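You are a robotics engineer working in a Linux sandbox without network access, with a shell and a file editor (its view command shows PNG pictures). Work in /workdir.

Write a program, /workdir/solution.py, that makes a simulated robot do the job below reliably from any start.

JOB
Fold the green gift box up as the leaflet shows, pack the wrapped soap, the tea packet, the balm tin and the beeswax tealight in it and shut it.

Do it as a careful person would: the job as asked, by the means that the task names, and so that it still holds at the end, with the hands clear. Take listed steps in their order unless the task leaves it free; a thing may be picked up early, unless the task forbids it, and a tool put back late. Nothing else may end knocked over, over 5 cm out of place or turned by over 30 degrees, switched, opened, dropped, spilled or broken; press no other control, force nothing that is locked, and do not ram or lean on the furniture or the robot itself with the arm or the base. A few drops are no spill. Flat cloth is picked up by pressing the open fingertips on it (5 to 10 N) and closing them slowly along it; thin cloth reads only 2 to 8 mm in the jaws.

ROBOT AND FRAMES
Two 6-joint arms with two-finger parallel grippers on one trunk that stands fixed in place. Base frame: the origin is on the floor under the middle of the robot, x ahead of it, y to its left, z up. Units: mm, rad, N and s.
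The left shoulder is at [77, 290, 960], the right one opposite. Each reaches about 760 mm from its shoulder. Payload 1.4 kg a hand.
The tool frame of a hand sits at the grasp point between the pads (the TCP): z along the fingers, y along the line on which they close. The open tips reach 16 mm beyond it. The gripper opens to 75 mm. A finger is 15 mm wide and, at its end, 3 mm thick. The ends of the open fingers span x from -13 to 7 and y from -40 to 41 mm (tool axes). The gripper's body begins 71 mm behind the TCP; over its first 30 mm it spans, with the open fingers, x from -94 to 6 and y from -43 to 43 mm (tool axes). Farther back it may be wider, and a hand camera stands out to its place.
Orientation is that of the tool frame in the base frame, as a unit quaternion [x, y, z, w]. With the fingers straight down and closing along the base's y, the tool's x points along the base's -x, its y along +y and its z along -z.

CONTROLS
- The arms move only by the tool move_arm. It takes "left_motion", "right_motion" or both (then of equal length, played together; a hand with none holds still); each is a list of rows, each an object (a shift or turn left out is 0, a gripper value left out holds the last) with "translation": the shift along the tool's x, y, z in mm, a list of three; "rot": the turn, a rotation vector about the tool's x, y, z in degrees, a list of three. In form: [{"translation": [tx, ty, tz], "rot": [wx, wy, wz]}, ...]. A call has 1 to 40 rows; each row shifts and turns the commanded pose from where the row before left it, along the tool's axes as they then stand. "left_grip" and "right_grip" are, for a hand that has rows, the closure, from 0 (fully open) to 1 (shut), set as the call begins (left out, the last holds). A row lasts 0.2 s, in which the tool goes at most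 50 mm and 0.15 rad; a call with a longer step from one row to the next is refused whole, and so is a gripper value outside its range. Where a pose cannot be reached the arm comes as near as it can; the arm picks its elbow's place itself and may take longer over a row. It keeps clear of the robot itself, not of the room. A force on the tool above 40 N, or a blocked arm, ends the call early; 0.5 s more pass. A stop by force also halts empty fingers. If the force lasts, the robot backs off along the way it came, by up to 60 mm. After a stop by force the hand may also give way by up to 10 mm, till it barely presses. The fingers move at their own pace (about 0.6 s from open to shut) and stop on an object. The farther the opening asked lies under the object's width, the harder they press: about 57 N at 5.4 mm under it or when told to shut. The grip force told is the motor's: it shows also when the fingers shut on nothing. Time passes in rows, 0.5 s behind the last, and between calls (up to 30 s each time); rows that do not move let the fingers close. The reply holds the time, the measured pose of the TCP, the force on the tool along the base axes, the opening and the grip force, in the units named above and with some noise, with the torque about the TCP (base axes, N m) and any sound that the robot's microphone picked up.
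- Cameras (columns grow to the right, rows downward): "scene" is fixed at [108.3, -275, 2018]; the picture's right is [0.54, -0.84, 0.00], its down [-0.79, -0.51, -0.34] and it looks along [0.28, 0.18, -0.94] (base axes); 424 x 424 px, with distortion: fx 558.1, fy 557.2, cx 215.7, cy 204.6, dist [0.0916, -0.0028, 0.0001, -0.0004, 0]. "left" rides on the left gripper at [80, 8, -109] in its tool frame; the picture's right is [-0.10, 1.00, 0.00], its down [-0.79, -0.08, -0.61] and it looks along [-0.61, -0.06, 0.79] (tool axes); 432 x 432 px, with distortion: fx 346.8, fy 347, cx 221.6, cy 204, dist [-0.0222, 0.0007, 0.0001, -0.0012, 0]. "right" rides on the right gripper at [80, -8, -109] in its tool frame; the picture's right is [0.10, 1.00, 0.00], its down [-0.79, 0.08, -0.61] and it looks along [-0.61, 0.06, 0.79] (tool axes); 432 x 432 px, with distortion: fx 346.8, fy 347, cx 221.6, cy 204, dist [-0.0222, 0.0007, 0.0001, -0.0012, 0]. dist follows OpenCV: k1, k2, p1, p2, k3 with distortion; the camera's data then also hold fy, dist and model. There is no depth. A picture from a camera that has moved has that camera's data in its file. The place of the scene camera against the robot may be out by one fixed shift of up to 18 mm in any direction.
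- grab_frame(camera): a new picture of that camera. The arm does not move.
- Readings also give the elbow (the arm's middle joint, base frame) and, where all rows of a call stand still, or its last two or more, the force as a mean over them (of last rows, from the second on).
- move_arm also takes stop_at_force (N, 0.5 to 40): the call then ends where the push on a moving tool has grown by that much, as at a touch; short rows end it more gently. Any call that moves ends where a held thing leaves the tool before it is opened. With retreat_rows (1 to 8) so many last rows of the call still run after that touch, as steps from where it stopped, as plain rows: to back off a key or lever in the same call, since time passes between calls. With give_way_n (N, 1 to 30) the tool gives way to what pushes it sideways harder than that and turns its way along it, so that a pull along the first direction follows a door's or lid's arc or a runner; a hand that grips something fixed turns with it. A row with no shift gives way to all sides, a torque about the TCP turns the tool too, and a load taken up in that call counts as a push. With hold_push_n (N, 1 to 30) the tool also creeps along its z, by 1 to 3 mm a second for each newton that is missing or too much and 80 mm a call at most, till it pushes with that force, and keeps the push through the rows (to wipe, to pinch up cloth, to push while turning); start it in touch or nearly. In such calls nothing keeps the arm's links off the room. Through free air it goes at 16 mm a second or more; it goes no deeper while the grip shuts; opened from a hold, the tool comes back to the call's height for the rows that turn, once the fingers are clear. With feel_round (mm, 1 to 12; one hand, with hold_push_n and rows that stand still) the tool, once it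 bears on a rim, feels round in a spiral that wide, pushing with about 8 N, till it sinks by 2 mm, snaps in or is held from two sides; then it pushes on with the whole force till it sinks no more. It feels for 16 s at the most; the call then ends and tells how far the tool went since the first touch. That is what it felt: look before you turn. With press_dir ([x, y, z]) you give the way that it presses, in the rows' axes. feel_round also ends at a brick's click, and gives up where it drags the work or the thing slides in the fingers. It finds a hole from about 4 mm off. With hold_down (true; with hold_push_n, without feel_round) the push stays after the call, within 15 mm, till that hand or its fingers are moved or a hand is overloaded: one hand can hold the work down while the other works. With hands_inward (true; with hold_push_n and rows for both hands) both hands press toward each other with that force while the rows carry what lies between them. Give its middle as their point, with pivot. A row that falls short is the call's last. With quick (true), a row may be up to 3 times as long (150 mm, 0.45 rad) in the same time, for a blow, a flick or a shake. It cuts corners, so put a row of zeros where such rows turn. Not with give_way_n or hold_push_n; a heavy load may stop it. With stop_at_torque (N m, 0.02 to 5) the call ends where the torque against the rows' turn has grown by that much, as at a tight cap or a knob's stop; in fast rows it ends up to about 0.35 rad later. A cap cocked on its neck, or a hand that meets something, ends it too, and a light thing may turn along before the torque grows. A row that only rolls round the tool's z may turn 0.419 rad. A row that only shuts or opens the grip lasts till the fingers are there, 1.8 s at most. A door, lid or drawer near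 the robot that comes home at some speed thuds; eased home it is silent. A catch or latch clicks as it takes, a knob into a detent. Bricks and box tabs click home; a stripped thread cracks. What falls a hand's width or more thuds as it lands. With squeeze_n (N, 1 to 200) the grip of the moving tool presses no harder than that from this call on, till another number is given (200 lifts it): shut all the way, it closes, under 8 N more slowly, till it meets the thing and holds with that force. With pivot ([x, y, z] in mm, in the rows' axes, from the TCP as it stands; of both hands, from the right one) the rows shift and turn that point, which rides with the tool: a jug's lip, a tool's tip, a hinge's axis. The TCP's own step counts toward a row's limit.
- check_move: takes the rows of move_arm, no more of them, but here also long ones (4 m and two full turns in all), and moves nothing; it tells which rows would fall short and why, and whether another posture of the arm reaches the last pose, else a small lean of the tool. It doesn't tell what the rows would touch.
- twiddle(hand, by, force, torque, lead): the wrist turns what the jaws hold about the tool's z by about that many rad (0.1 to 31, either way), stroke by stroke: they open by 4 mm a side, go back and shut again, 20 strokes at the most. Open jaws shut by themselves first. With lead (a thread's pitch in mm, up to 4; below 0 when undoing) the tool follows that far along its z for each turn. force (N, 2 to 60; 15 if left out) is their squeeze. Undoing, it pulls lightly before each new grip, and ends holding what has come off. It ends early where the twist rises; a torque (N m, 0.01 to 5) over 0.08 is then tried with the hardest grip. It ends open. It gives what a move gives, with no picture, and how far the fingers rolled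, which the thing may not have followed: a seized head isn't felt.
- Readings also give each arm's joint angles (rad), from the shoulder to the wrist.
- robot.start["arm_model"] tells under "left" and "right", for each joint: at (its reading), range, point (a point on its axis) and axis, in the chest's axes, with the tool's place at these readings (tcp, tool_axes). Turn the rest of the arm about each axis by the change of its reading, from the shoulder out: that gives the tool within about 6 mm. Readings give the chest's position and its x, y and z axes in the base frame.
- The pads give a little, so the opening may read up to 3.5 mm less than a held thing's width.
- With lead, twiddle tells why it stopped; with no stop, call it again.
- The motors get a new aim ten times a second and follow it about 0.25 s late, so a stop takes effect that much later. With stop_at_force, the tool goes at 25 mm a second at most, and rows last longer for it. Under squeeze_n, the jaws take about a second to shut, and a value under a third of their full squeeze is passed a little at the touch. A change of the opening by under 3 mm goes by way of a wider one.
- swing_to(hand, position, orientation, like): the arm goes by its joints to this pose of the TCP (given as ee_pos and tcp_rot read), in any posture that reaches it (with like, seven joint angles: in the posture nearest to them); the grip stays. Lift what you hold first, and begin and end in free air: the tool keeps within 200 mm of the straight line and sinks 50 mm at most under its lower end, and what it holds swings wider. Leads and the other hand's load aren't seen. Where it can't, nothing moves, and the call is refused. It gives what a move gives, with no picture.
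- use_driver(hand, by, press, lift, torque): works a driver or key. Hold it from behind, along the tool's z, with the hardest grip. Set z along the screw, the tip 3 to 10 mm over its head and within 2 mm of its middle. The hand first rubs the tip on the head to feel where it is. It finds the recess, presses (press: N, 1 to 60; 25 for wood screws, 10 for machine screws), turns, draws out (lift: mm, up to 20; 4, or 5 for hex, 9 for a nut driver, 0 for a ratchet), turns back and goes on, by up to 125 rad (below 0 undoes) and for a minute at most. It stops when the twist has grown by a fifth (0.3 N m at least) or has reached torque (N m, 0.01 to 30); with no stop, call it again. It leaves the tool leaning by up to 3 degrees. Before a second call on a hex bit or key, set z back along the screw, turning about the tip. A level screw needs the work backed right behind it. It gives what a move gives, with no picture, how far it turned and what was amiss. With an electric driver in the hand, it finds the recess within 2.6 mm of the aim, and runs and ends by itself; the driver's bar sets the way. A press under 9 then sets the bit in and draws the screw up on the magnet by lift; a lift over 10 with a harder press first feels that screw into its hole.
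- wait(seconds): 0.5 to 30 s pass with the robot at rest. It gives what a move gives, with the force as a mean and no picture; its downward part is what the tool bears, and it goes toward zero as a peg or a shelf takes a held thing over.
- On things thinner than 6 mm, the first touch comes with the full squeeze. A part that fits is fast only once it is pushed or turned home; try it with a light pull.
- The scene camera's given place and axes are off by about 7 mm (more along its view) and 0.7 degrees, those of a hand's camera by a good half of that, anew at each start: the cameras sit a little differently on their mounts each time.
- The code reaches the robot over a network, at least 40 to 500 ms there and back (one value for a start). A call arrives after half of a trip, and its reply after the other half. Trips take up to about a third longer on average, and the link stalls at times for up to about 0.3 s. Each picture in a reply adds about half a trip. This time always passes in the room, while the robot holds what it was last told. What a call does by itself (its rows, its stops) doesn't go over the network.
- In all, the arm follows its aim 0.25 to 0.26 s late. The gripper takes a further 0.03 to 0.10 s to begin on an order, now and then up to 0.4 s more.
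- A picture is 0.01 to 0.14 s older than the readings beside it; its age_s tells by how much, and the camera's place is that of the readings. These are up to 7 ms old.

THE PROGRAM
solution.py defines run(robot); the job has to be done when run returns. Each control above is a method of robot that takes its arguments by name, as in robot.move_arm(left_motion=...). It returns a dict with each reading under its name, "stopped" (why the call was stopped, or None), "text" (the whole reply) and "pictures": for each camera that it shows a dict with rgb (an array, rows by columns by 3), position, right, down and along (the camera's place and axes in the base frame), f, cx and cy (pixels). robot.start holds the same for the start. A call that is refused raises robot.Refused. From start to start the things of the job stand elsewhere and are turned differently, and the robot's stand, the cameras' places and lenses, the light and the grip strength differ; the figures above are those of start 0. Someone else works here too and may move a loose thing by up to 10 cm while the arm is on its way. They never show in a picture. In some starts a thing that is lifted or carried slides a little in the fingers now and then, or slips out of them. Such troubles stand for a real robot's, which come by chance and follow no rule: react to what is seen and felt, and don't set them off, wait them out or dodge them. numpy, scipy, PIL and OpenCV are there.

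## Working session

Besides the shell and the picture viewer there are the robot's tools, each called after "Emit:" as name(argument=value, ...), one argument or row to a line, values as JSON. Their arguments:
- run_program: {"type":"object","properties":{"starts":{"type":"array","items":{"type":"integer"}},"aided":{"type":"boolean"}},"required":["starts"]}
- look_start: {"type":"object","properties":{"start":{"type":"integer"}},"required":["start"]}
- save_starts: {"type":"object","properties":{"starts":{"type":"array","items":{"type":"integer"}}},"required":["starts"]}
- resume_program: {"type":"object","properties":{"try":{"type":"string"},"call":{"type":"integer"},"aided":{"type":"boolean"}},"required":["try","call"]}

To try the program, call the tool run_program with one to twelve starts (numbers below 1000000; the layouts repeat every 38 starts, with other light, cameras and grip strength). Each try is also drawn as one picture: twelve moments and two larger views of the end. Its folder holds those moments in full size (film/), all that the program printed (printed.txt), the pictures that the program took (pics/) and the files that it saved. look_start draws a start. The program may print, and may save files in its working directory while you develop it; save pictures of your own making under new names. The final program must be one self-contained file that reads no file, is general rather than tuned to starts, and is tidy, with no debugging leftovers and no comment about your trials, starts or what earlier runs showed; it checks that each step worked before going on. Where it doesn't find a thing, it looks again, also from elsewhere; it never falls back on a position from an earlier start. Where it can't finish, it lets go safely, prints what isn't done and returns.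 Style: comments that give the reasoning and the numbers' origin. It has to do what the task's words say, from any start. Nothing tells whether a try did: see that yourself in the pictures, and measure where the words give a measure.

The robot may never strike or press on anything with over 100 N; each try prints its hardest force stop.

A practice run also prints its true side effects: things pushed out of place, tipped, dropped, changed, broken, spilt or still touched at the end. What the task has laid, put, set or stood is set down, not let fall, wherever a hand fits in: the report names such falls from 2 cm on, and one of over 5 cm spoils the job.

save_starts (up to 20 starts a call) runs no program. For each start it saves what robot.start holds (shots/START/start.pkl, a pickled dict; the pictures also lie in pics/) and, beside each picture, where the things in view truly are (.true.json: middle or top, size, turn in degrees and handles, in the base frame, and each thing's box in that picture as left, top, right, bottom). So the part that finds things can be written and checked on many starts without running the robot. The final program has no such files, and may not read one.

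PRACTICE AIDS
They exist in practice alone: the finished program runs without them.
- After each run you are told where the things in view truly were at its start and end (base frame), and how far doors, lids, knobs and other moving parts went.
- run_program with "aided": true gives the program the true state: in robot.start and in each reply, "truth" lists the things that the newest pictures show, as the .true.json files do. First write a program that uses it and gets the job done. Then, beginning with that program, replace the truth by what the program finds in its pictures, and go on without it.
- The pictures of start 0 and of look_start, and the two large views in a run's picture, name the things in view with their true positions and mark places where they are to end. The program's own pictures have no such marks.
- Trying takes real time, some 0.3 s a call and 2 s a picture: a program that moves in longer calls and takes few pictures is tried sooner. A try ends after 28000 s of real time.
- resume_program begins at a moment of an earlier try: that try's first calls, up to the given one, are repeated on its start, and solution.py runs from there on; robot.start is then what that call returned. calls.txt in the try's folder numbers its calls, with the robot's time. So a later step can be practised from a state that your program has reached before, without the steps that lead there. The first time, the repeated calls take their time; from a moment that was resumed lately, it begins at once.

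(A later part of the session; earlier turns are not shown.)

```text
truly, at the end (base frame, mm): green gift box middle [372.0, -160.0, 731.0], turned 0.0 degrees; mould tube middle [302.0, 370.0, 772.0], turned -90.0 degrees; mould tube middle [387.0, 370.0, 772.0], turned -90.0 degrees; green gift box wall top middle [372.0, -226.0, 781.0], turned to 89.9 degrees (shut 90.0, open 0.0); mould tube middle [302.0, 445.0, 772.0], turned -90.0 degrees; green gift box left front ear middle [314.0, -226.0, 756.0], turned to 89.6 degrees (shut 90.0, open 0.0); green gift box front wall middle [372.0, -229.0, 756.0], turned to 89.4 degrees (shut 90.0, open 0.0); green gift box inner wall middle [372.0, -222.0, 756.0], turned to 89.4 degrees (shut 90.0, open 0.0); mould tube middle [387.0, 445.0, 772.0], turned -90.0 degrees; green gift box lid flap middle [372.0, -217.0, 754.0], turned to 84.2 degrees (shut 90.0, open 0.0); green gift box left side middle [285.0, -160.0, 756.0], turned to 89.9 degrees (shut 90.0, open 0.0); green gift box left lid wing middle [289.0, -155.0, 759.0], turned to 89.4 degrees (shut 90.0, open 0.0); green gift box lid middle [372.0, -153.0, 777.0], turned to 95.3 degrees (shut 90.0, open 0.0); wick pin middle [532.0, 353.0, 800.0], turned -90.0 degrees; wick pin middle [532.0, 387.0, 800.0], turned -90.0 degrees; wick pin middle [532.0, 421.0, 800.0], turned -90.0 degrees
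truly, parts that move: green gift box lid flap turns from 90 (shut) to 0 (open) degrees: 0 at the start, 0 to 116.8 on the way, 84.2 at the end; green gift box back wall turns from 90 (shut) to 0 (open) degrees: -0 at the start, -4.3 to 90.6 on the way, 87.6 at the end; green gift box left side turns from 90 (shut) to 0 (open) degrees: -0 at the start, -0 to 158.6 on the way, 89.9 at the end; green gift box right side turns from 90 (shut) to 0 (open) degrees: 0 at the start, 0 to 160.6 on the way, 90 at the end; green gift box front wall turns from 90 (shut) to 0 (open) degrees: -0 at the start, -0.1 to 90.5 on the way, 89.4 at the end; green gift box left back ear turns from 90 (shut) to 0 (open) degrees: 0 at the start, -70.8 to 163.2 on the way, 89.4 at the end; green gift box right back ear turns from 90 (shut) to 0 (open) degrees: 0 at the start, -77.2 to 162 on the way, 89.6 at the end; green gift box wall top turns from 90 (shut) to 0 (open) degrees: -0 at the start, -0 to 150.2 on the way, 89.9 at the end
Trouble: stopped in row 5 (left hand): the force on the tool passed its limit at 40 N (the readings are from after the stop)
The box is folded, packed and shut.
829 end front 89 top 90 inner 89 back 88 lid 95 flap 84 side+ 90 side- 90 front ear+ 90 front ear- 90 back ear+ 90 back ear- 89 wing+ 93 wing- 89 cpu 109

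start 237: the program ran to its end; ended at 1364 s after 698 calls; force stops 0; side effects: none; picture: runs/071_start237/film.png
truly, at the start (base frame, mm): green gift box middle [427.0, -107.0, 731.0], turned 19.0 degrees; wrapped soap middle [452.0, 413.0, 739.0], turned -106.0 degrees; green gift box inside top [427.0, -105.0, 733.0], turned 19.0 degrees; tea packet middle [372.0, 429.0, 739.0], turned 104.0 degrees; balm tin middle [404.0, 278.0, 739.0], turned 47.0 degrees; beeswax tealight middle [508.0, 299.0, 738.0], turned -27.0 degrees; green gift box left lid wing middle [272.0, 36.0, 731.0], turned to 0.0 degrees (shut 90.0, open 0.0); mould tube middle [402.0, 520.0, 772.0], turned -90.0 degrees; green gift box left back ear middle [292.0, -55.0, 731.0], turned to 0.0 degrees (shut 90.0, open 0.0); green gift box lid middle [368.0, 66.0, 731.0], turned to -0.0 degrees (shut 90.0, open 0.0); mould tube middle [487.0, 520.0, 772.0], turned -90.0 degrees; green gift box back wall middle [397.0, -18.0, 731.0], turned to -0.0 degrees (shut 90.0, open 0.0); green gift box lid flap middle [341.0, 145.0, 731.0], turned to 0.0 degrees (shut 90.0, open 0.0); mould tube middle [402.0, 595.0, 772.0], turned -90.0 degrees; green gift box left side middle [322.0, -143.0, 731.0], turned to -0.0 degrees (shut 90.0, open 0.0); mould tube middle [487.0, 595.0, 772.0], turned -90.0 degrees
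truly, at the end (base frame, mm): green gift box middle [388.0, -101.0, 731.0], turned 29.0 degrees; green gift box left front ear middle [370.0, -187.0, 756.0], turned to 89.6 degrees (shut 90.0, open 0.0); green gift box left side middle [312.0, -144.0, 756.0], turned to 89.8 degrees (shut 90.0, open 0.0); green gift box left lid wing middle [315.0, -137.0, 759.0], turned to 93.0 degrees (shut 90.0, open 0.0); green gift box wall top middle [420.0, -159.0, 781.0], turned to 88.4 degrees (shut 90.0, open 0.0); mould tube middle [402.0, 520.0, 772.0], turned -90.0 degrees; green gift box front wall middle [422.0, -162.0, 756.0], turned to 89.4 degrees (shut 90.0, open 0.0); green gift box inner wall middle [418.0, -156.0, 757.0], turned to 90.7 degrees (shut 90.0, open 0.0); green gift box lid flap middle [416.0, -152.0, 754.0], turned to 84.3 degrees (shut 90.0, open 0.0); green gift box lid middle [384.0, -95.0, 777.0], turned to 95.3 degrees (shut 90.0, open 0.0); mould tube middle [487.0, 520.0, 772.0], turned -90.0 degrees; mould tube middle [402.0, 595.0, 772.0], turned -90.0 degrees; green gift box back wall middle [354.0, -40.0, 756.0], turned to 87.6 degrees (shut 90.0, open 0.0); green gift box right lid wing middle [456.0, -57.0, 759.0], turned to 92.9 degrees (shut 90.0, open 0.0); mould tube middle [487.0, 595.0, 772.0], turned -90.0 degrees; green gift box right side middle [463.0, -59.0, 756.0], turned to 90.2 degrees (shut 90.0, open 0.0)
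truly, parts that move: green gift box left lid wing turns from 90 (shut) to 0 (open) degrees: 0 at the start, 0 to 164.1 on the way, 93 at the end; green gift box left back ear turns from 90 (shut) to 0 (open) degrees: 0 at the start, -45.1 to 163.5 on the way, 89.4 at the end; green gift box lid turns from 90 (shut) to 0 (open) degrees: -0 at the start, -0.2 to 95.4 on the way, 95.3 at the end; green gift box back wall turns from 90 (shut) to 0 (open) degrees: -0 at the start, -5.9 to 90.6 on the way, 87.6 at the end; green gift box lid flap turns from 90 (shut) to 0 (open) degrees: 0 at the start, 0 to 114.8 on the way, 84.3 at the end; green gift box left side turns from 90 (shut) to 0 (open) degrees: -0 at the start, -0 to 152.9 on the way, 89.8 at the end; green gift box left front ear turns from 90 (shut) to 0 (open) degrees: -0 at the start, -52.4 to 161.9 on the way, 89.6 at the end; green gift box inner wall turns from 90 (shut) to 0 (open) degrees: -0 at the start, -0.8 to 109.1 on the way, 90.7 at the end
Trouble: the fingers slip off the edge of the top
The box is folded, packed and shut.
698 end front 89 top 88 inner 91 back 88 lid 95 flap 84 side+ 90 side- 90 front ear+ 90 front ear- 90 back ear+ 90 back ear- 89 wing+ 93 wing- 93 cpu 89

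start 251: the program ran to its end; ended at 1342 s after 709 calls; force stops 1, the hardest at 40 N; side effects: none; picture: runs/071_start251/film.png
truly, at the start (base frame, mm): green gift box middle [416.0, -222.0, 731.0], turned -6.0 degrees; wrapped soap middle [549.0, 119.0, 739.0], turned 131.0 degrees; green gift box inside top [416.0, -220.0, 733.0], turned -6.0 degrees; tea packet middle [535.0, 231.0, 739.0], turned 143.0 degrees; balm tin middle [449.0, 179.0, 739.0], turned 107.0 degrees; beeswax tealight middle [371.0, 233.0, 738.0], turned 21.0 degrees; green gift box left back ear middle [315.0, -118.0, 731.0], turned to 0.0 degrees (shut 90.0, open 0.0); green gift box back wall middle [425.0, -128.0, 731.0], turned to -0.0 degrees (shut 90.0, open 0.0); green gift box left side middle [305.0, -210.0, 731.0], turned to -0.0 degrees (shut 90.0, open 0.0); green gift box left lid wing middle [334.0, -27.0, 731.0], turned to 0.0 degrees (shut 90.0, open 0.0); green gift box lid middle [434.0, -40.0, 731.0], turned to -0.0 degrees (shut 90.0, open 0.0); green gift box right back ear middle [535.0, -140.0, 731.0], turned to 0.0 degrees (shut 90.0, open 0.0); green gift box left front ear middle [296.0, -305.0, 731.0], turned to -0.0 degrees (shut 90.0, open 0.0); green gift box front wall middle [406.0, -315.0, 731.0], turned to -0.0 degrees (shut 90.0, open 0.0); mould tube middle [402.0, 495.0, 772.0], turned -90.0 degrees; green gift box right side middle [526.0, -233.0, 731.0], turned to -0.0 degrees (shut 90.0, open 0.0)
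truly, at the end (base frame, mm): green gift box middle [365.0, -148.0, 731.0], turned -11.0 degrees; green gift box inside top [366.0, -146.0, 733.0], turned -11.0 degrees; green gift box wall top middle [353.0, -213.0, 781.0], turned to 90.5 degrees (shut 90.0, open 0.0); mould tube middle [402.0, 420.0, 772.0], turned -90.0 degrees; green gift box front wall middle [352.0, -216.0, 756.0], turned to 89.4 degrees (shut 90.0, open 0.0); green gift box inner wall middle [353.0, -209.0, 756.0], turned to 88.7 degrees (shut 90.0, open 0.0); green gift box lid flap middle [354.0, -204.0, 754.0], turned to 84.2 degrees (shut 90.0, open 0.0); green gift box right front ear middle [409.0, -223.0, 756.0], turned to 89.6 degrees (shut 90.0, open 0.0); mould tube middle [402.0, 495.0, 772.0], turned -90.0 degrees; green gift box lid middle [367.0, -141.0, 777.0], turned to 95.3 degrees (shut 90.0, open 0.0); green gift box left side middle [280.0, -131.0, 756.0], turned to 89.8 degrees (shut 90.0, open 0.0); mould tube middle [487.0, 420.0, 772.0], turned -90.0 degrees; green gift box left lid wing middle [285.0, -127.0, 759.0], turned to 89.0 degrees (shut 90.0, open 0.0); green gift box right side middle [450.0, -164.0, 756.0], turned to 89.8 degrees (shut 90.0, open 0.0); green gift box right lid wing middle [447.0, -158.0, 759.0], turned to 87.9 degrees (shut 90.0, open 0.0); mould tube middle [487.0, 495.0, 772.0], turned -90.0 degrees
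truly, parts that move: green gift box left back ear turns from 90 (shut) to 0 (open) degrees: 0 at the start, -54.6 to 162.1 on the way, 89.4 at the end; green gift box back wall turns from 90 (shut) to 0 (open) degrees: -0 at the start, -4.1 to 90.6 on the way, 87.6 at the end; green gift box left side turns from 90 (shut) to 0 (open) degrees: -0 at the start, -0 to 153.6 on the way, 89.8 at the end; green gift box left lid wing turns from 90 (shut) to 0 (open) degrees: 0 at the start, 0 to 161.6 on the way, 89 at the end; green gift box lid turns from 90 (shut) to 0 (open) degrees: -0 at the start, -0.3 to 95.4 on the way, 95.3 at the end; green gift box right back ear turns from 90 (shut) to 0 (open) degrees: 0 at the start, -44 to 164.6 on the way, 89.5 at the end; green gift box left front ear turns from 90 (shut) to 0 (open) degrees: -0 at the start, -48.1 to 161.5 on the way, 89.6 at the end; green gift box front wall turns from 90 (shut) to 0 (open) degrees: -0 at the start, -0.1 to 90.6 on the way, 89.4 at the end
The box does not show under the balm tin, which goes back to where it lay.
The box is folded, packed and shut.
709 end front 89 top 90 inner 89 back 88 lid 95 flap 84 side+ 90 side- 90 front ear+ 90 front ear- 90 back ear+ 90 back ear- 89 wing+ 88 wing- 89 cpu 91

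start 254: the program ran to its end; ended at 1716 s after 858 calls; force stops 0; side effects: none; picture: runs/071_start254/film.png
truly, at the start (base frame, mm): green gift box middle [350.0, -197.0, 731.0], turned -18.0 degrees; wrapped soap middle [488.0, 132.0, 739.0], turned 119.0 degrees; green gift box inside top [350.0, -196.0, 733.0], turned -18.0 degrees; tea packet middle [355.0, 195.0, 739.0], turned -85.0 degrees; balm tin middle [256.0, 101.0, 739.0], turned -75.0 degrees; beeswax tealight middle [274.0, 218.0, 738.0], turned 10.0 degrees; green gift box left back ear middle [274.0, -74.0, 731.0], turned to 0.0 degrees (shut 90.0, open 0.0); green gift box back wall middle [379.0, -109.0, 731.0], turned to -0.0 degrees (shut 90.0, open 0.0); green gift box left side middle [244.0, -162.0, 731.0], turned to -0.0 degrees (shut 90.0, open 0.0); green gift box left lid wing middle [313.0, 10.0, 731.0], turned to 0.0 degrees (shut 90.0, open 0.0); green gift box lid middle [407.0, -25.0, 731.0], turned to -0.0 degrees (shut 90.0, open 0.0); mould tube middle [387.0, 420.0, 772.0], turned -90.0 degrees; green gift box lid flap middle [434.0, 55.0, 731.0], turned to 0.0 degrees (shut 90.0, open 0.0); wick pin middle [532.0, 403.0, 800.0], turned -90.0 degrees; green gift box right back ear middle [485.0, -144.0, 731.0], turned to 0.0 degrees (shut 90.0, open 0.0); mould tube middle [302.0, 420.0, 772.0], turned -90.0 degrees
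truly, at the end (base frame, mm): green gift box middle [358.0, -109.0, 731.0], turned -29.0 degrees; green gift box inside top [358.0, -108.0, 733.0], turned -29.0 degrees; green gift box wall top middle [325.0, -167.0, 781.0], turned to 85.8 degrees (shut 90.0, open 0.0); mould tube middle [302.0, 495.0, 772.0], turned -90.0 degrees; green gift box front wall middle [324.0, -170.0, 756.0], turned to 89.4 degrees (shut 90.0, open 0.0); green gift box inner wall middle [327.0, -164.0, 757.0], turned to 93.6 degrees (shut 90.0, open 0.0); green gift box lid flap middle [329.0, -160.0, 754.0], turned to 84.0 degrees (shut 90.0, open 0.0); green gift box left front ear middle [275.0, -139.0, 756.0], turned to 89.6 degrees (shut 90.0, open 0.0); green gift box lid middle [361.0, -103.0, 777.0], turned to 95.3 degrees (shut 90.0, open 0.0); green gift box right side middle [433.0, -152.0, 756.0], turned to 90.0 degrees (shut 90.0, open 0.0); green gift box right lid wing middle [430.0, -144.0, 759.0], turned to 94.6 degrees (shut 90.0, open 0.0); green gift box left side middle [282.0, -67.0, 756.0], turned to 90.2 degrees (shut 90.0, open 0.0); green gift box left lid wing middle [288.0, -65.0, 759.0], turned to 88.9 degrees (shut 90.0, open 0.0); green gift box back wall middle [392.0, -48.0, 756.0], turned to 87.6 degrees (shut 90.0, open 0.0); green gift box left back ear middle [338.0, -23.0, 756.0], turned to 89.5 degrees (shut 90.0, open 0.0); box leaflet middle [658.0, -142.0, 863.0], turned -92.0 degrees
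truly, parts that move: green gift box left back ear turns from 90 (shut) to 0 (open) degrees: 0 at the start, -78.8 to 161 on the way, 89.5 at the end; green gift box back wall turns from 90 (shut) to 0 (open) degrees: -0 at the start, -4.2 to 90.6 on the way, 87.6 at the end; green gift box left side turns from 90 (shut) to 0 (open) degrees: -0 at the start, -0 to 161.2 on the way, 90.2 at the end; green gift box left lid wing turns from 90 (shut) to 0 (open) degrees: 0 at the start, 0 to 163.5 on the way, 88.9 at the end; green gift box lid turns from 90 (shut) to 0 (open) degrees: -0 at the start, -0.2 to 95.4 on the way, 95.3 at the end; green gift box lid flap turns from 90 (shut) to 0 (open) degrees: 0 at the start, 0 to 114.3 on the way, 84 at the end; green gift box right back ear turns from 90 (shut) to 0 (open) degrees: 0 at the start, -76.5 to 159.5 on the way, 89.4 at the end; green gift box inner wall turns from 90 (shut) to 0 (open) degrees: 0 at the start, 0 to 112.1 on the way, 93.6 at the end
Trouble: the robot cut a move short
Trouble: the robot cut a move short
The box is folded, packed and shut.
858 end front 89 top 86 inner 94 back 88 lid 95 flap 84 side+ 90 side- 90 front ear+ 90 front ear- 90 back ear+ 89 back ear- 90 wing+ 95 wing- 89 cpu 112

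start 258: the program ran to its end; ended at 1310 s after 675 calls; force stops 0; side effects: none; picture: runs/071_start258/film.png
truly, at the start (base frame, mm): green gift box middle [461.0, -73.0, 731.0], turned -14.0 degrees; wrapped soap middle [544.0, 277.0, 739.0], turned -166.0 degrees; green gift box inside top [461.0, -71.0, 733.0], turned -14.0 degrees; tea packet middle [379.0, 274.0, 739.0], turned -30.0 degrees; balm tin middle [352.0, 152.0, 739.0], turned 116.0 degrees; beeswax tealight middle [454.0, 390.0, 738.0], turned 155.0 degrees; green gift box left side middle [353.0, -46.0, 731.0], turned to 0.0 degrees (shut 90.0, open 0.0); green gift box left lid wing middle [409.0, 131.0, 731.0], turned to 0.0 degrees (shut 90.0, open 0.0); green gift box left front ear middle [330.0, -138.0, 731.0], turned to -0.0 degrees (shut 90.0, open 0.0); mould tube middle [402.0, 520.0, 772.0], turned -90.0 degrees; green gift box lid flap middle [527.0, 185.0, 731.0], turned to 0.0 degrees (shut 90.0, open 0.0); green gift box left back ear middle [376.0, 45.0, 731.0], turned to 0.0 degrees (shut 90.0, open 0.0); mould tube middle [487.0, 520.0, 772.0], turned -90.0 degrees; green gift box lid middle [506.0, 104.0, 731.0], turned to -0.0 degrees (shut 90.0, open 0.0); green gift box front wall middle [438.0, -164.0, 731.0], turned to -0.0 degrees (shut 90.0, open 0.0); green gift box back wall middle [484.0, 18.0, 731.0], turned to -0.0 degrees (shut 90.0, open 0.0)
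truly, at the end (base frame, mm): mould tube middle [402.0, 520.0, 772.0], turned -90.0 degrees; green gift box wall top middle [470.0, -175.0, 781.0], turned to 87.0 degrees (shut 90.0, open 0.0); green gift box left side middle [374.0, -123.0, 756.0], turned to 90.0 degrees (shut 90.0, open 0.0); green gift box left lid wing middle [380.0, -117.0, 759.0], turned to 95.5 degrees (shut 90.0, open 0.0); green gift box front wall middle [471.0, -178.0, 756.0], turned to 89.4 degrees (shut 90.0, open 0.0); green gift box inner wall middle [469.0, -171.0, 757.0], turned to 92.3 degrees (shut 90.0, open 0.0); green gift box lid flap middle [469.0, -166.0, 754.0], turned to 84.1 degrees (shut 90.0, open 0.0); mould tube middle [487.0, 520.0, 772.0], turned -90.0 degrees; green gift box lid middle [458.0, -103.0, 777.0], turned to 95.3 degrees (shut 90.0, open 0.0); mould tube middle [402.0, 595.0, 772.0], turned -90.0 degrees; mould tube middle [487.0, 595.0, 772.0], turned -90.0 degrees; green gift box back wall middle [448.0, -40.0, 756.0], turned to 87.6 degrees (shut 90.0, open 0.0); green gift box right lid wing middle [540.0, -92.0, 759.0], turned to 89.3 degrees (shut 90.0, open 0.0); green gift box right side middle [545.0, -96.0, 756.0], turned to 89.8 degrees (shut 90.0, open 0.0); wick pin middle [632.0, 503.0, 800.0], turned -90.0 degrees; wick pin middle [632.0, 537.0, 800.0], turned -90.0 degrees
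truly, parts that move: green gift box left side turns from 90 (shut) to 0 (open) degrees: 0 at the start, 0 to 159.2 on the way, 90 at the end; green gift box left lid wing turns from 90 (shut) to 0 (open) degrees: 0 at the start, 0 to 169.2 on the way, 95.5 at the end; green gift box left front ear turns from 90 (shut) to 0 (open) degrees: -0 at the start, -72.8 to 161.8 on the way, 89.6 at the end; green gift box lid flap turns from 90 (shut) to 0 (open) degrees: 0 at the start, 0 to 110.8 on the way, 84.1 at the end; green gift box left back ear turns from 90 (shut) to 0 (open) degrees: 0 at the start, -72.8 to 161.7 on the way, 89.4 at the end; green gift box lid turns from 90 (shut) to 0 (open) degrees: -0 at the start, -0.2 to 95.4 on the way, 95.3 at the end; green gift box front wall turns from 90 (shut) to 0 (open) degrees: -0 at the start, -0.1 to 90.6 on the way, 89.4 at the end; green gift box back wall turns from 90 (shut) to 0 (open) degrees: -0 at the start, -3.1 to 90.6 on the way, 87.6 at the end
The box is folded, packed and shut.
675 end front 89 top 87 inner 92 back 88 lid 95 flap 84 side+ 90 side- 90 front ear+ 90 front ear- 90 back ear+ 90 back ear- 89 wing+ 89 wing- 96 cpu 82

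start 264: the program ran to its end; ended at 1667 s after 801 calls; force stops 0; side effects: none; picture: runs/071_start264/film.png
truly, at the start (base frame, mm): green gift box middle [490.0, -208.0, 731.0], turned -4.0 degrees; wrapped soap middle [406.0, 339.0, 739.0], turned 63.0 degrees; tea packet middle [632.0, 292.0, 739.0], turned 85.0 degrees; balm tin middle [420.0, 238.0, 739.0], turned 180.0 degrees; beeswax tealight middle [501.0, 196.0, 738.0], turned -148.0 degrees; green gift box left back ear middle [386.0, -107.0, 731.0], turned to 0.0 degrees (shut 90.0, open 0.0); mould tube middle [452.0, 545.0, 772.0], turned -90.0 degrees; green gift box left lid wing middle [403.0, -16.0, 731.0], turned to 0.0 degrees (shut 90.0, open 0.0); green gift box left side middle [379.0, -200.0, 731.0], turned to 0.0 degrees (shut 90.0, open 0.0); mould tube middle [452.0, 470.0, 772.0], turned -90.0 degrees; green gift box back wall middle [497.0, -114.0, 731.0], turned to -0.0 degrees (shut 90.0, open 0.0); green gift box lid middle [503.0, -26.0, 731.0], turned to -0.0 degrees (shut 90.0, open 0.0); green gift box left front ear middle [373.0, -295.0, 731.0], turned to -0.0 degrees (shut 90.0, open 0.0); mould tube middle [537.0, 545.0, 772.0], turned -90.0 degrees; mould tube middle [537.0, 470.0, 772.0], turned -90.0 degrees; pouring pan middle [422.0, 750.0, 737.0], turned -90.0 degrees
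truly, at the end (base frame, mm): green gift box middle [404.0, -13.0, 731.0], turned -29.0 degrees; green gift box inside top [405.0, -11.0, 733.0], turned -29.0 degrees; green gift box wall top middle [372.0, -71.0, 781.0], turned to 87.5 degrees (shut 90.0, open 0.0); mould tube middle [452.0, 545.0, 772.0], turned -90.0 degrees; green gift box front wall middle [371.0, -74.0, 756.0], turned to 89.5 degrees (shut 90.0, open 0.0); green gift box left back ear middle [384.0, 73.0, 756.0], turned to 89.5 degrees (shut 90.0, open 0.0); green gift box inner wall middle [374.0, -68.0, 757.0], turned to 92.5 degrees (shut 90.0, open 0.0); mould tube middle [537.0, 470.0, 772.0], turned -90.0 degrees; green gift box lid flap middle [376.0, -64.0, 754.0], turned to 83.4 degrees (shut 90.0, open 0.0); green gift box left front ear middle [322.0, -43.0, 756.0], turned to 89.6 degrees (shut 90.0, open 0.0); green gift box left lid wing middle [337.0, 30.0, 759.0], turned to 96.6 degrees (shut 90.0, open 0.0); green gift box left side middle [328.0, 29.0, 756.0], turned to 90.5 degrees (shut 90.0, open 0.0); green gift box back wall middle [438.0, 48.0, 756.0], turned to 87.6 degrees (shut 90.0, open 0.0); mould tube middle [537.0, 545.0, 772.0], turned -90.0 degrees; green gift box lid middle [407.0, -7.0, 777.0], turned to 95.3 degrees (shut 90.0, open 0.0); green gift box right side middle [480.0, -55.0, 756.0], turned to 89.8 degrees (shut 90.0, open 0.0)
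truly, parts that move: green gift box left back ear turns from 90 (shut) to 0 (open) degrees: 0 at the start, -71.9 to 161.5 on the way, 89.5 at the end; green gift box left lid wing turns from 90 (shut) to 0 (open) degrees: 0 at the start, -0.1 to 169.4 on the way, 96.6 at the end; green gift box left side turns from 90 (shut) to 0 (open) degrees: 0 at the start, 0 to 158.9 on the way, 90.5 at the end; green gift box back wall turns from 90 (shut) to 0 (open) degrees: -0 at the start, -2.2 to 90.6 on the way, 87.6 at the end; green gift box lid turns from 90 (shut) to 0 (open) degrees: -0 at the start, -0.2 to 95.3 on the way, 95.3 at the end; green gift box left front ear turns from 90 (shut) to 0 (open) degrees: -0 at the start, -71.9 to 161.7 on the way, 89.6 at the end; green gift box inner wall turns from 90 (shut) to 0 (open) degrees: -0 at the start, -0 to 109.3 on the way, 92.5 at the end; green gift box wall top turns from 90 (shut) to 0 (open) degrees: -0 at the start, -0 to 152.8 on the way, 87.5 at the end
The box is folded, packed and shut.
801 end front 90 top 88 inner 92 back 88 lid 95 flap 83 side+ 90 side- 90 front ear+ 90 front ear- 90 back ear+ 89 back ear- 90 wing+ 96 wing- 97 cpu 97

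start 262: the program ran to its end; ended at 1775 s after 854 calls; force stops 1, the hardest at 40 N; side effects: none; picture: runs/071_start262/film.png
truly, at the start (base frame, mm): green gift box middle [499.0, -176.0, 731.0], turned -11.0 degrees; wrapped soap middle [517.0, 362.0, 739.0], turned -121.0 degrees; green gift box inside top [499.0, -174.0, 733.0], turned -11.0 degrees; tea packet middle [440.0, 282.0, 739.0], turned 174.0 degrees; balm tin middle [603.0, 174.0, 739.0], turned -140.0 degrees; beeswax tealight middle [531.0, 262.0, 738.0], turned 51.0 degrees; green gift box left back ear middle [408.0, -63.0, 731.0], turned to 0.0 degrees (shut 90.0, open 0.0); green gift box left side middle [390.0, -155.0, 731.0], turned to 0.0 degrees (shut 90.0, open 0.0); green gift box left lid wing middle [436.0, 25.0, 731.0], turned to 0.0 degrees (shut 90.0, open 0.0); green gift box left front ear middle [371.0, -248.0, 731.0], turned to -0.0 degrees (shut 90.0, open 0.0); mould tube middle [452.0, 470.0, 772.0], turned -90.0 degrees; green gift box back wall middle [517.0, -84.0, 731.0], turned to -0.0 degrees (shut 90.0, open 0.0); green gift box lid middle [534.0, 3.0, 731.0], turned to -0.0 degrees (shut 90.0, open 0.0); mould tube middle [537.0, 470.0, 772.0], turned -90.0 degrees; green gift box front wall middle [480.0, -268.0, 731.0], turned to -0.0 degrees (shut 90.0, open 0.0); mould tube middle [452.0, 545.0, 772.0], turned -90.0 degrees
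truly, at the end (base frame, mm): green gift box middle [436.0, -67.0, 731.0], turned 17.0 degrees; green gift box inside top [436.0, -65.0, 733.0], turned 17.0 degrees; mould tube middle [452.0, 470.0, 772.0], turned -90.0 degrees; green gift box left front ear middle [401.0, -146.0, 756.0], turned to 89.6 degrees (shut 90.0, open 0.0); green gift box wall top middle [456.0, -130.0, 780.0], turned to 92.4 degrees (shut 90.0, open 0.0); green gift box left side middle [353.0, -92.0, 756.0], turned to 89.9 degrees (shut 90.0, open 0.0); green gift box left lid wing middle [358.0, -86.0, 759.0], turned to 94.1 degrees (shut 90.0, open 0.0); green gift box front wall middle [457.0, -133.0, 756.0], turned to 89.5 degrees (shut 90.0, open 0.0); green gift box inner wall middle [455.0, -126.0, 756.0], turned to 88.1 degrees (shut 90.0, open 0.0); mould tube middle [452.0, 545.0, 772.0], turned -90.0 degrees; green gift box lid flap middle [453.0, -122.0, 754.0], turned to 82.8 degrees (shut 90.0, open 0.0); mould tube middle [537.0, 470.0, 772.0], turned -90.0 degrees; green gift box lid middle [434.0, -60.0, 777.0], turned to 95.3 degrees (shut 90.0, open 0.0); green gift box left back ear middle [360.0, -21.0, 756.0], turned to 89.4 degrees (shut 90.0, open 0.0); mould tube middle [537.0, 545.0, 772.0], turned -90.0 degrees; green gift box back wall middle [415.0, 0.0, 756.0], turned to 87.6 degrees (shut 90.0, open 0.0)
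truly, parts that move: green gift box left back ear turns from 90 (shut) to 0 (open) degrees: 0 at the start, -73.7 to 161 on the way, 89.4 at the end; green gift box left side turns from 90 (shut) to 0 (open) degrees: 0 at the start, 0 to 159.5 on the way, 89.9 at the end; green gift box left lid wing turns from 90 (shut) to 0 (open) degrees: 0 at the start, 0 to 166.8 on the way, 94.1 at the end; green gift box left front ear turns from 90 (shut) to 0 (open) degrees: -0 at the start, -73.7 to 159.7 on the way, 89.6 at the end; green gift box back wall turns from 90 (shut) to 0 (open) degrees: -0 at the start, -2.5 to 90.5 on the way, 87.6 at the end; green gift box lid turns from 90 (shut) to 0 (open) degrees: -0 at the start, -0.2 to 95.4 on the way, 95.3 at the end; green gift box front wall turns from 90 (shut) to 0 (open) degrees: -0 at the start, -0.2 to 90.5 on the way, 89.5 at the end; green gift box inner wall turns from 90 (shut) to 0 (open) degrees: -0 at the start, -0.5 to 109.7 on the way, 88.1 at the end
Trouble: the fingers slip off the edge of the top
Trouble: stopped in row 5 (left hand): the force on the tool passed its limit at 40 N (the readings are from after the stop)
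The box is folded, packed and shut.
854 end front 90 top 92 inner 88 back 88 lid 95 flap 83 side+ 90 side- 90 front ear+ 90 front ear- 90 back ear+ 89 back ear- 89 wing+ 98 wing- 94 cpu 93
```

```bash
cd /workdir; cp -r src keep/src_071; grep -av "  push\|  rock\|  confirm\|  swung\|  down\|  edge" runs/071_start253/lines.txt | cut -c1-170 | tail -62; echo; grep -a "plan\|best place\|carry\|pack \|shift\|say" runs/071_start234/lines.txt | cut -c1-150 | tail -42
```

```text
82 plan Overfold side+ -20 ('right', (-35, 1, 30, -10), ((0, 50, 3.0), 234))
82 best place [ 439. -150.] -30 -8 value -19 of 105 16
82 carry tea packet 14 left 1 [547. 114.] -> [579. 294.] 60
84   traced tea packet 1.25 [547. 114. 730.] 37 [1. 2. 0.] 37 | ([555.0, 109.0, 739.0], -144.0)
94   tea packet gripped 43.7 [550.  114.5 743.9] | ([558.0, 108.0, 739.0], -144.0, 1)
103   tea packet down 43.7 [579.9 295.5 731.4] | ([589.0, 287.0, 739.0], -121.0, 1)
106   traced tea packet 0.68 [579. 294. 730.] 60 None None | ([590.0, 287.0, 739.0], -121.0)
110   gift tea packet 2 ['0.52+0.29', '0.35+-0.02', '0.14+-0.04', '0.26+0.00'] [582.5 294.  730. ] 60 | ([590.0, 287.0, 739.0], -121.0)
110   tea packet left [582.5 294.  730. ] | ([590.0, 287.0, 739.0], -121.0, 0)
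110 carry tealight -5 right 0 [660.5   0.5] -> [ 614. -441.] 0
112   traced tealight 1.09 [660.5   0.5 730. ] 0 [-3.  0.  0.] 0 | ([667.0, -5.0, 738.0], -14.0)
120   tealight gripped 37.5 [656.9   3.5 742. ] | ([666.0, -3.0, 738.0], -15.0, 0)
126   tealight down 37.5 [ 614.  -441.6  728.4] | ([620.0, -446.0, 739.0], -75.0, 1)
129   traced tealight 0.96 [ 614. -441.  730.] 0 [-3.  2.  0.] 0 | ([620.0, -446.0, 738.0], -75.0)
130   tealight left [ 611. -439.  730.] | ([620.0, -446.0, 738.0], -75.0, 0)
130 shift ((14.0), 'left', ((-45, 150, 3.0), 7), ((45, -95, 3.0), 18)) to [ 439. -150.  730.] -30.000000000000014
134   drag 0.53 [-0.9 -0.8] [0.9 0.1]
135   drag 1.00 [-4.3 -3.4] [0.1 2. ]
139 box 0.87 [ 439. -142.] -32  | off [-8.  3.] -0 
139 plan Overfold side+ -7 ('right', (0, -1, 30, -10), ((-45, 50, 3.0), 174))
157 box 0.96 [ 440. -142.] -32 side+ 81 front ear+ -16 back ear+ -17 | off [-7.  3.] -0 
157   state 155 cpu 35
157 plan Overfold side+ -3 ('right', (-35, -1, 15, -3), ((-45, 50, 3.0), 128))
181 box 0.91 [ 439. -141.] -32 side+ 93 front ear+ -42 back ear+ -42 | off [-8.  4.] -0 back ear-=0
181   state 179 cpu 37
181 plan Lever side- -40 (None, None, None)
181 best place [ 529. -150.] -15 -1 value 6 of 109 59
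181 shift ((14.0), 'left', ((-45, 225, 3.0), 4), ((0, 20, 3.0), 9)) to [ 529. -150.  730.] -15.0
185   drag 0.45 [-8.8 -4.1] [-0.5 -2.1]
186   drag 0.91 [-12.1   0.9] [0.1 0.6]
187   drag 1.00 [-10.9   1.5] [3.9 1.1]
188   drag 1.00 [-10.3   1.7] [3.6 1.3]
189   drag 1.00 [-9.6  1.6] [3.4 1.5]
190   drag 1.00 [-9.5  0.8] [-0.5  1.2]
194 box 0.90 [ 530. -152.] -19  | off [-7.  6.] 0 
194 plan Lever side- 2 ('right', (35, 1, -25), None)
215 box 0.84 [ 527. -153.] -18 side- 22 | off [-8.  5.] 1 
215   state 213 cpu 44
215 plan Overfold side- 2 ('left', (-35, -1, 30, -20), ((45, -50, 3.0), 130))
234 box 0.88 [ 527. -154.] -18 side- 92 front ear- -40 back ear- -39 | off [-8.  4.] 1 
234   state 232 cpu 46
234 plan FoldEar front ear+ -40 (None, None, None)
234 best place [ 469. -150.] -15 5 value 10 of 109 25
234 shift ((14.0), 'left', ((-45, 225, 3.0), 4), ((0, -30, 3.0), 10)) to [ 469. -150.  730.] -14.999999999999993
238   drag 0.67 [-0.7  1.4] [3.9 0.8]
239   drag 1.00 [-1.1  0.6] [1.7 0.3]
243 box 0.91 [ 467. -152.] -15  | off [-7.  4.] 0 
243 plan FoldEar front ear+ 5 ('right', (1, 0, -45), ((0, 170, 3.0), 51))
262 box 0.82 [ 467. -151.] -15 side+ 88 front ear+ 86 | off [-7.  5.] 0 
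262   state 260 cpu 51
262 plan FoldEar front ear- -4 ('right', (-1, 0, 10), ((0, 220, 3.0), 7))
286 box 0.89 [ 465. -152.] -15 side- 87 front ear- 88 | off [-6.  4.] 0 
286   state 284 cpu 52
286 plan FoldEar back ear+ -40 (None, None, None)
286 say Trouble: there is no room for the hands at the back ear+
291 box 0.88 [ 463. -152.] -15  | off [-8.  4.] 0 
291   state 289 cpu 54
291 plan FoldEar back ear+ -40 (None, None, None)
291 say Trouble: there is no room for the hands at the back ear+
294 box 0.89 [ 463. -153.] -15  | off [-8.  3.] 0 
294   state 292 cpu 56
294 end side+ 88 side- 88 front ear+ 88 front ear- 88 back ear+ -41 back ear- -39 cpu 56

226 plan FoldEar front ear- 1 ('left', (-1, -24, -45), ((0, -95, 3.0), 263))
247 plan FoldEar back ear+ -40 (None, None, None)
247 best place [447.  50.] 15 4 value 42 of 212 44
247 carry soap 13 left 1 [519.  250.5] -> [632. 390.] 30
268 carry tea packet 16 left 0 [385. 283.] -> [527. 390.] 0
287 shift ((14.0), 'left', ((0, 190, 3.0), 3), ((0, -95, 3.0), 8)) to [447.  50. 730.] 14.999999999999993
299 shift ((14.0), 'left', ((-45, 150, 3.0), 0), ((0, -95, 3.0), 1)) to [447.  50. 730.] 15.000000000000007
307 plan FoldEar back ear+ 4 ('left', (1, 0, -45), ((0, -95, 3.0), 8))
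331 plan FoldEar back ear- 6 ('right', (-1, -12, -45), ((0, 220, 3.0), 44))
351 plan Overfold top 7 ('right', (0, -1, 30, -3), ((0, 95, 3.0), 2))
379 plan Overfold front 2 ('right', (0, -1, 30, -3), ((0, 20, 3.0), 49))
409 plan RollIn front 8 ('right', (-1, 25), ((0, 110, 3.0), 54))
447 plan Lever wing+ -2 ('left', (15, 1, 0), None)
466 plan Overfold wing+ -7 ('left', (15, 1, -15, -3), ((-32, 140, 3.0), 124))
487 plan Lever wing- -40 (None, None, None)
487 best place [567. -50.] 30 7 value 30 of 239 117
487 shift ((12.0), 'right', (0, 1, -30), None) to [567. -50. 730.] 30.000000000000007
499 plan Lever wing- 7 ('left', (0, -1, 15), None)
519 plan Overfold wing- 9 ('right', (15, 1, -15, -20), ((32, 225, 3.0), 28))
547 plan Overfold wing- 6 ('right', (15, -1, -30, -3), ((32, 225, 3.0), 280))
567 plan Lever flap -1 ('left', (0, 1, -25), None)
587 plan Overfold flap 11 ('left', (-35, 1, 0, -10), ((-35, 130, 3.0), 61))
604 plan StandBack back -24 ('left', (1, 0), ((-20, 10, 3.0), 128))
604 best place [ 507. -150.] 15 -7 value -9 of 239 118
604 shift ((12.0), 'right', (0, 1, -30), None) to [ 507. -150.  730.] 15.0
621 plan StandBack back -7 ('left', (1, 0), ((-20, -5, 3.0), 198))
640 best place [ 417. -100.] 15 12 value -4 for packing of 123
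640 shift ((13.5), 'right', (0, 1, -15), None) to [ 417. -100.  730.] 15.000000000000012
653 pack tea packet 10
653 carry tea packet 10 left 0 [525. 389.] -> [379.5 -75.5] 15
659 pack tea packet -37
659 say Trouble: there is no way to move the tea packet
665 pack tea packet -37
665 say Trouble: there is no way to move the tea packet
668 pack tea packet -37
668 say Trouble: there is no way to move the tea packet
671 pack tea packet -37
671 say Trouble: there is no way to move the tea packet
674 pack tea packet -37
674 say Trouble: there is no way to move the tea packet
677 pack tea packet -37
677 say Not done: packing the tea packet, packing the soap, packing the balm tin, packing the tealight, shutting the lid (the tea packet does not get 
```

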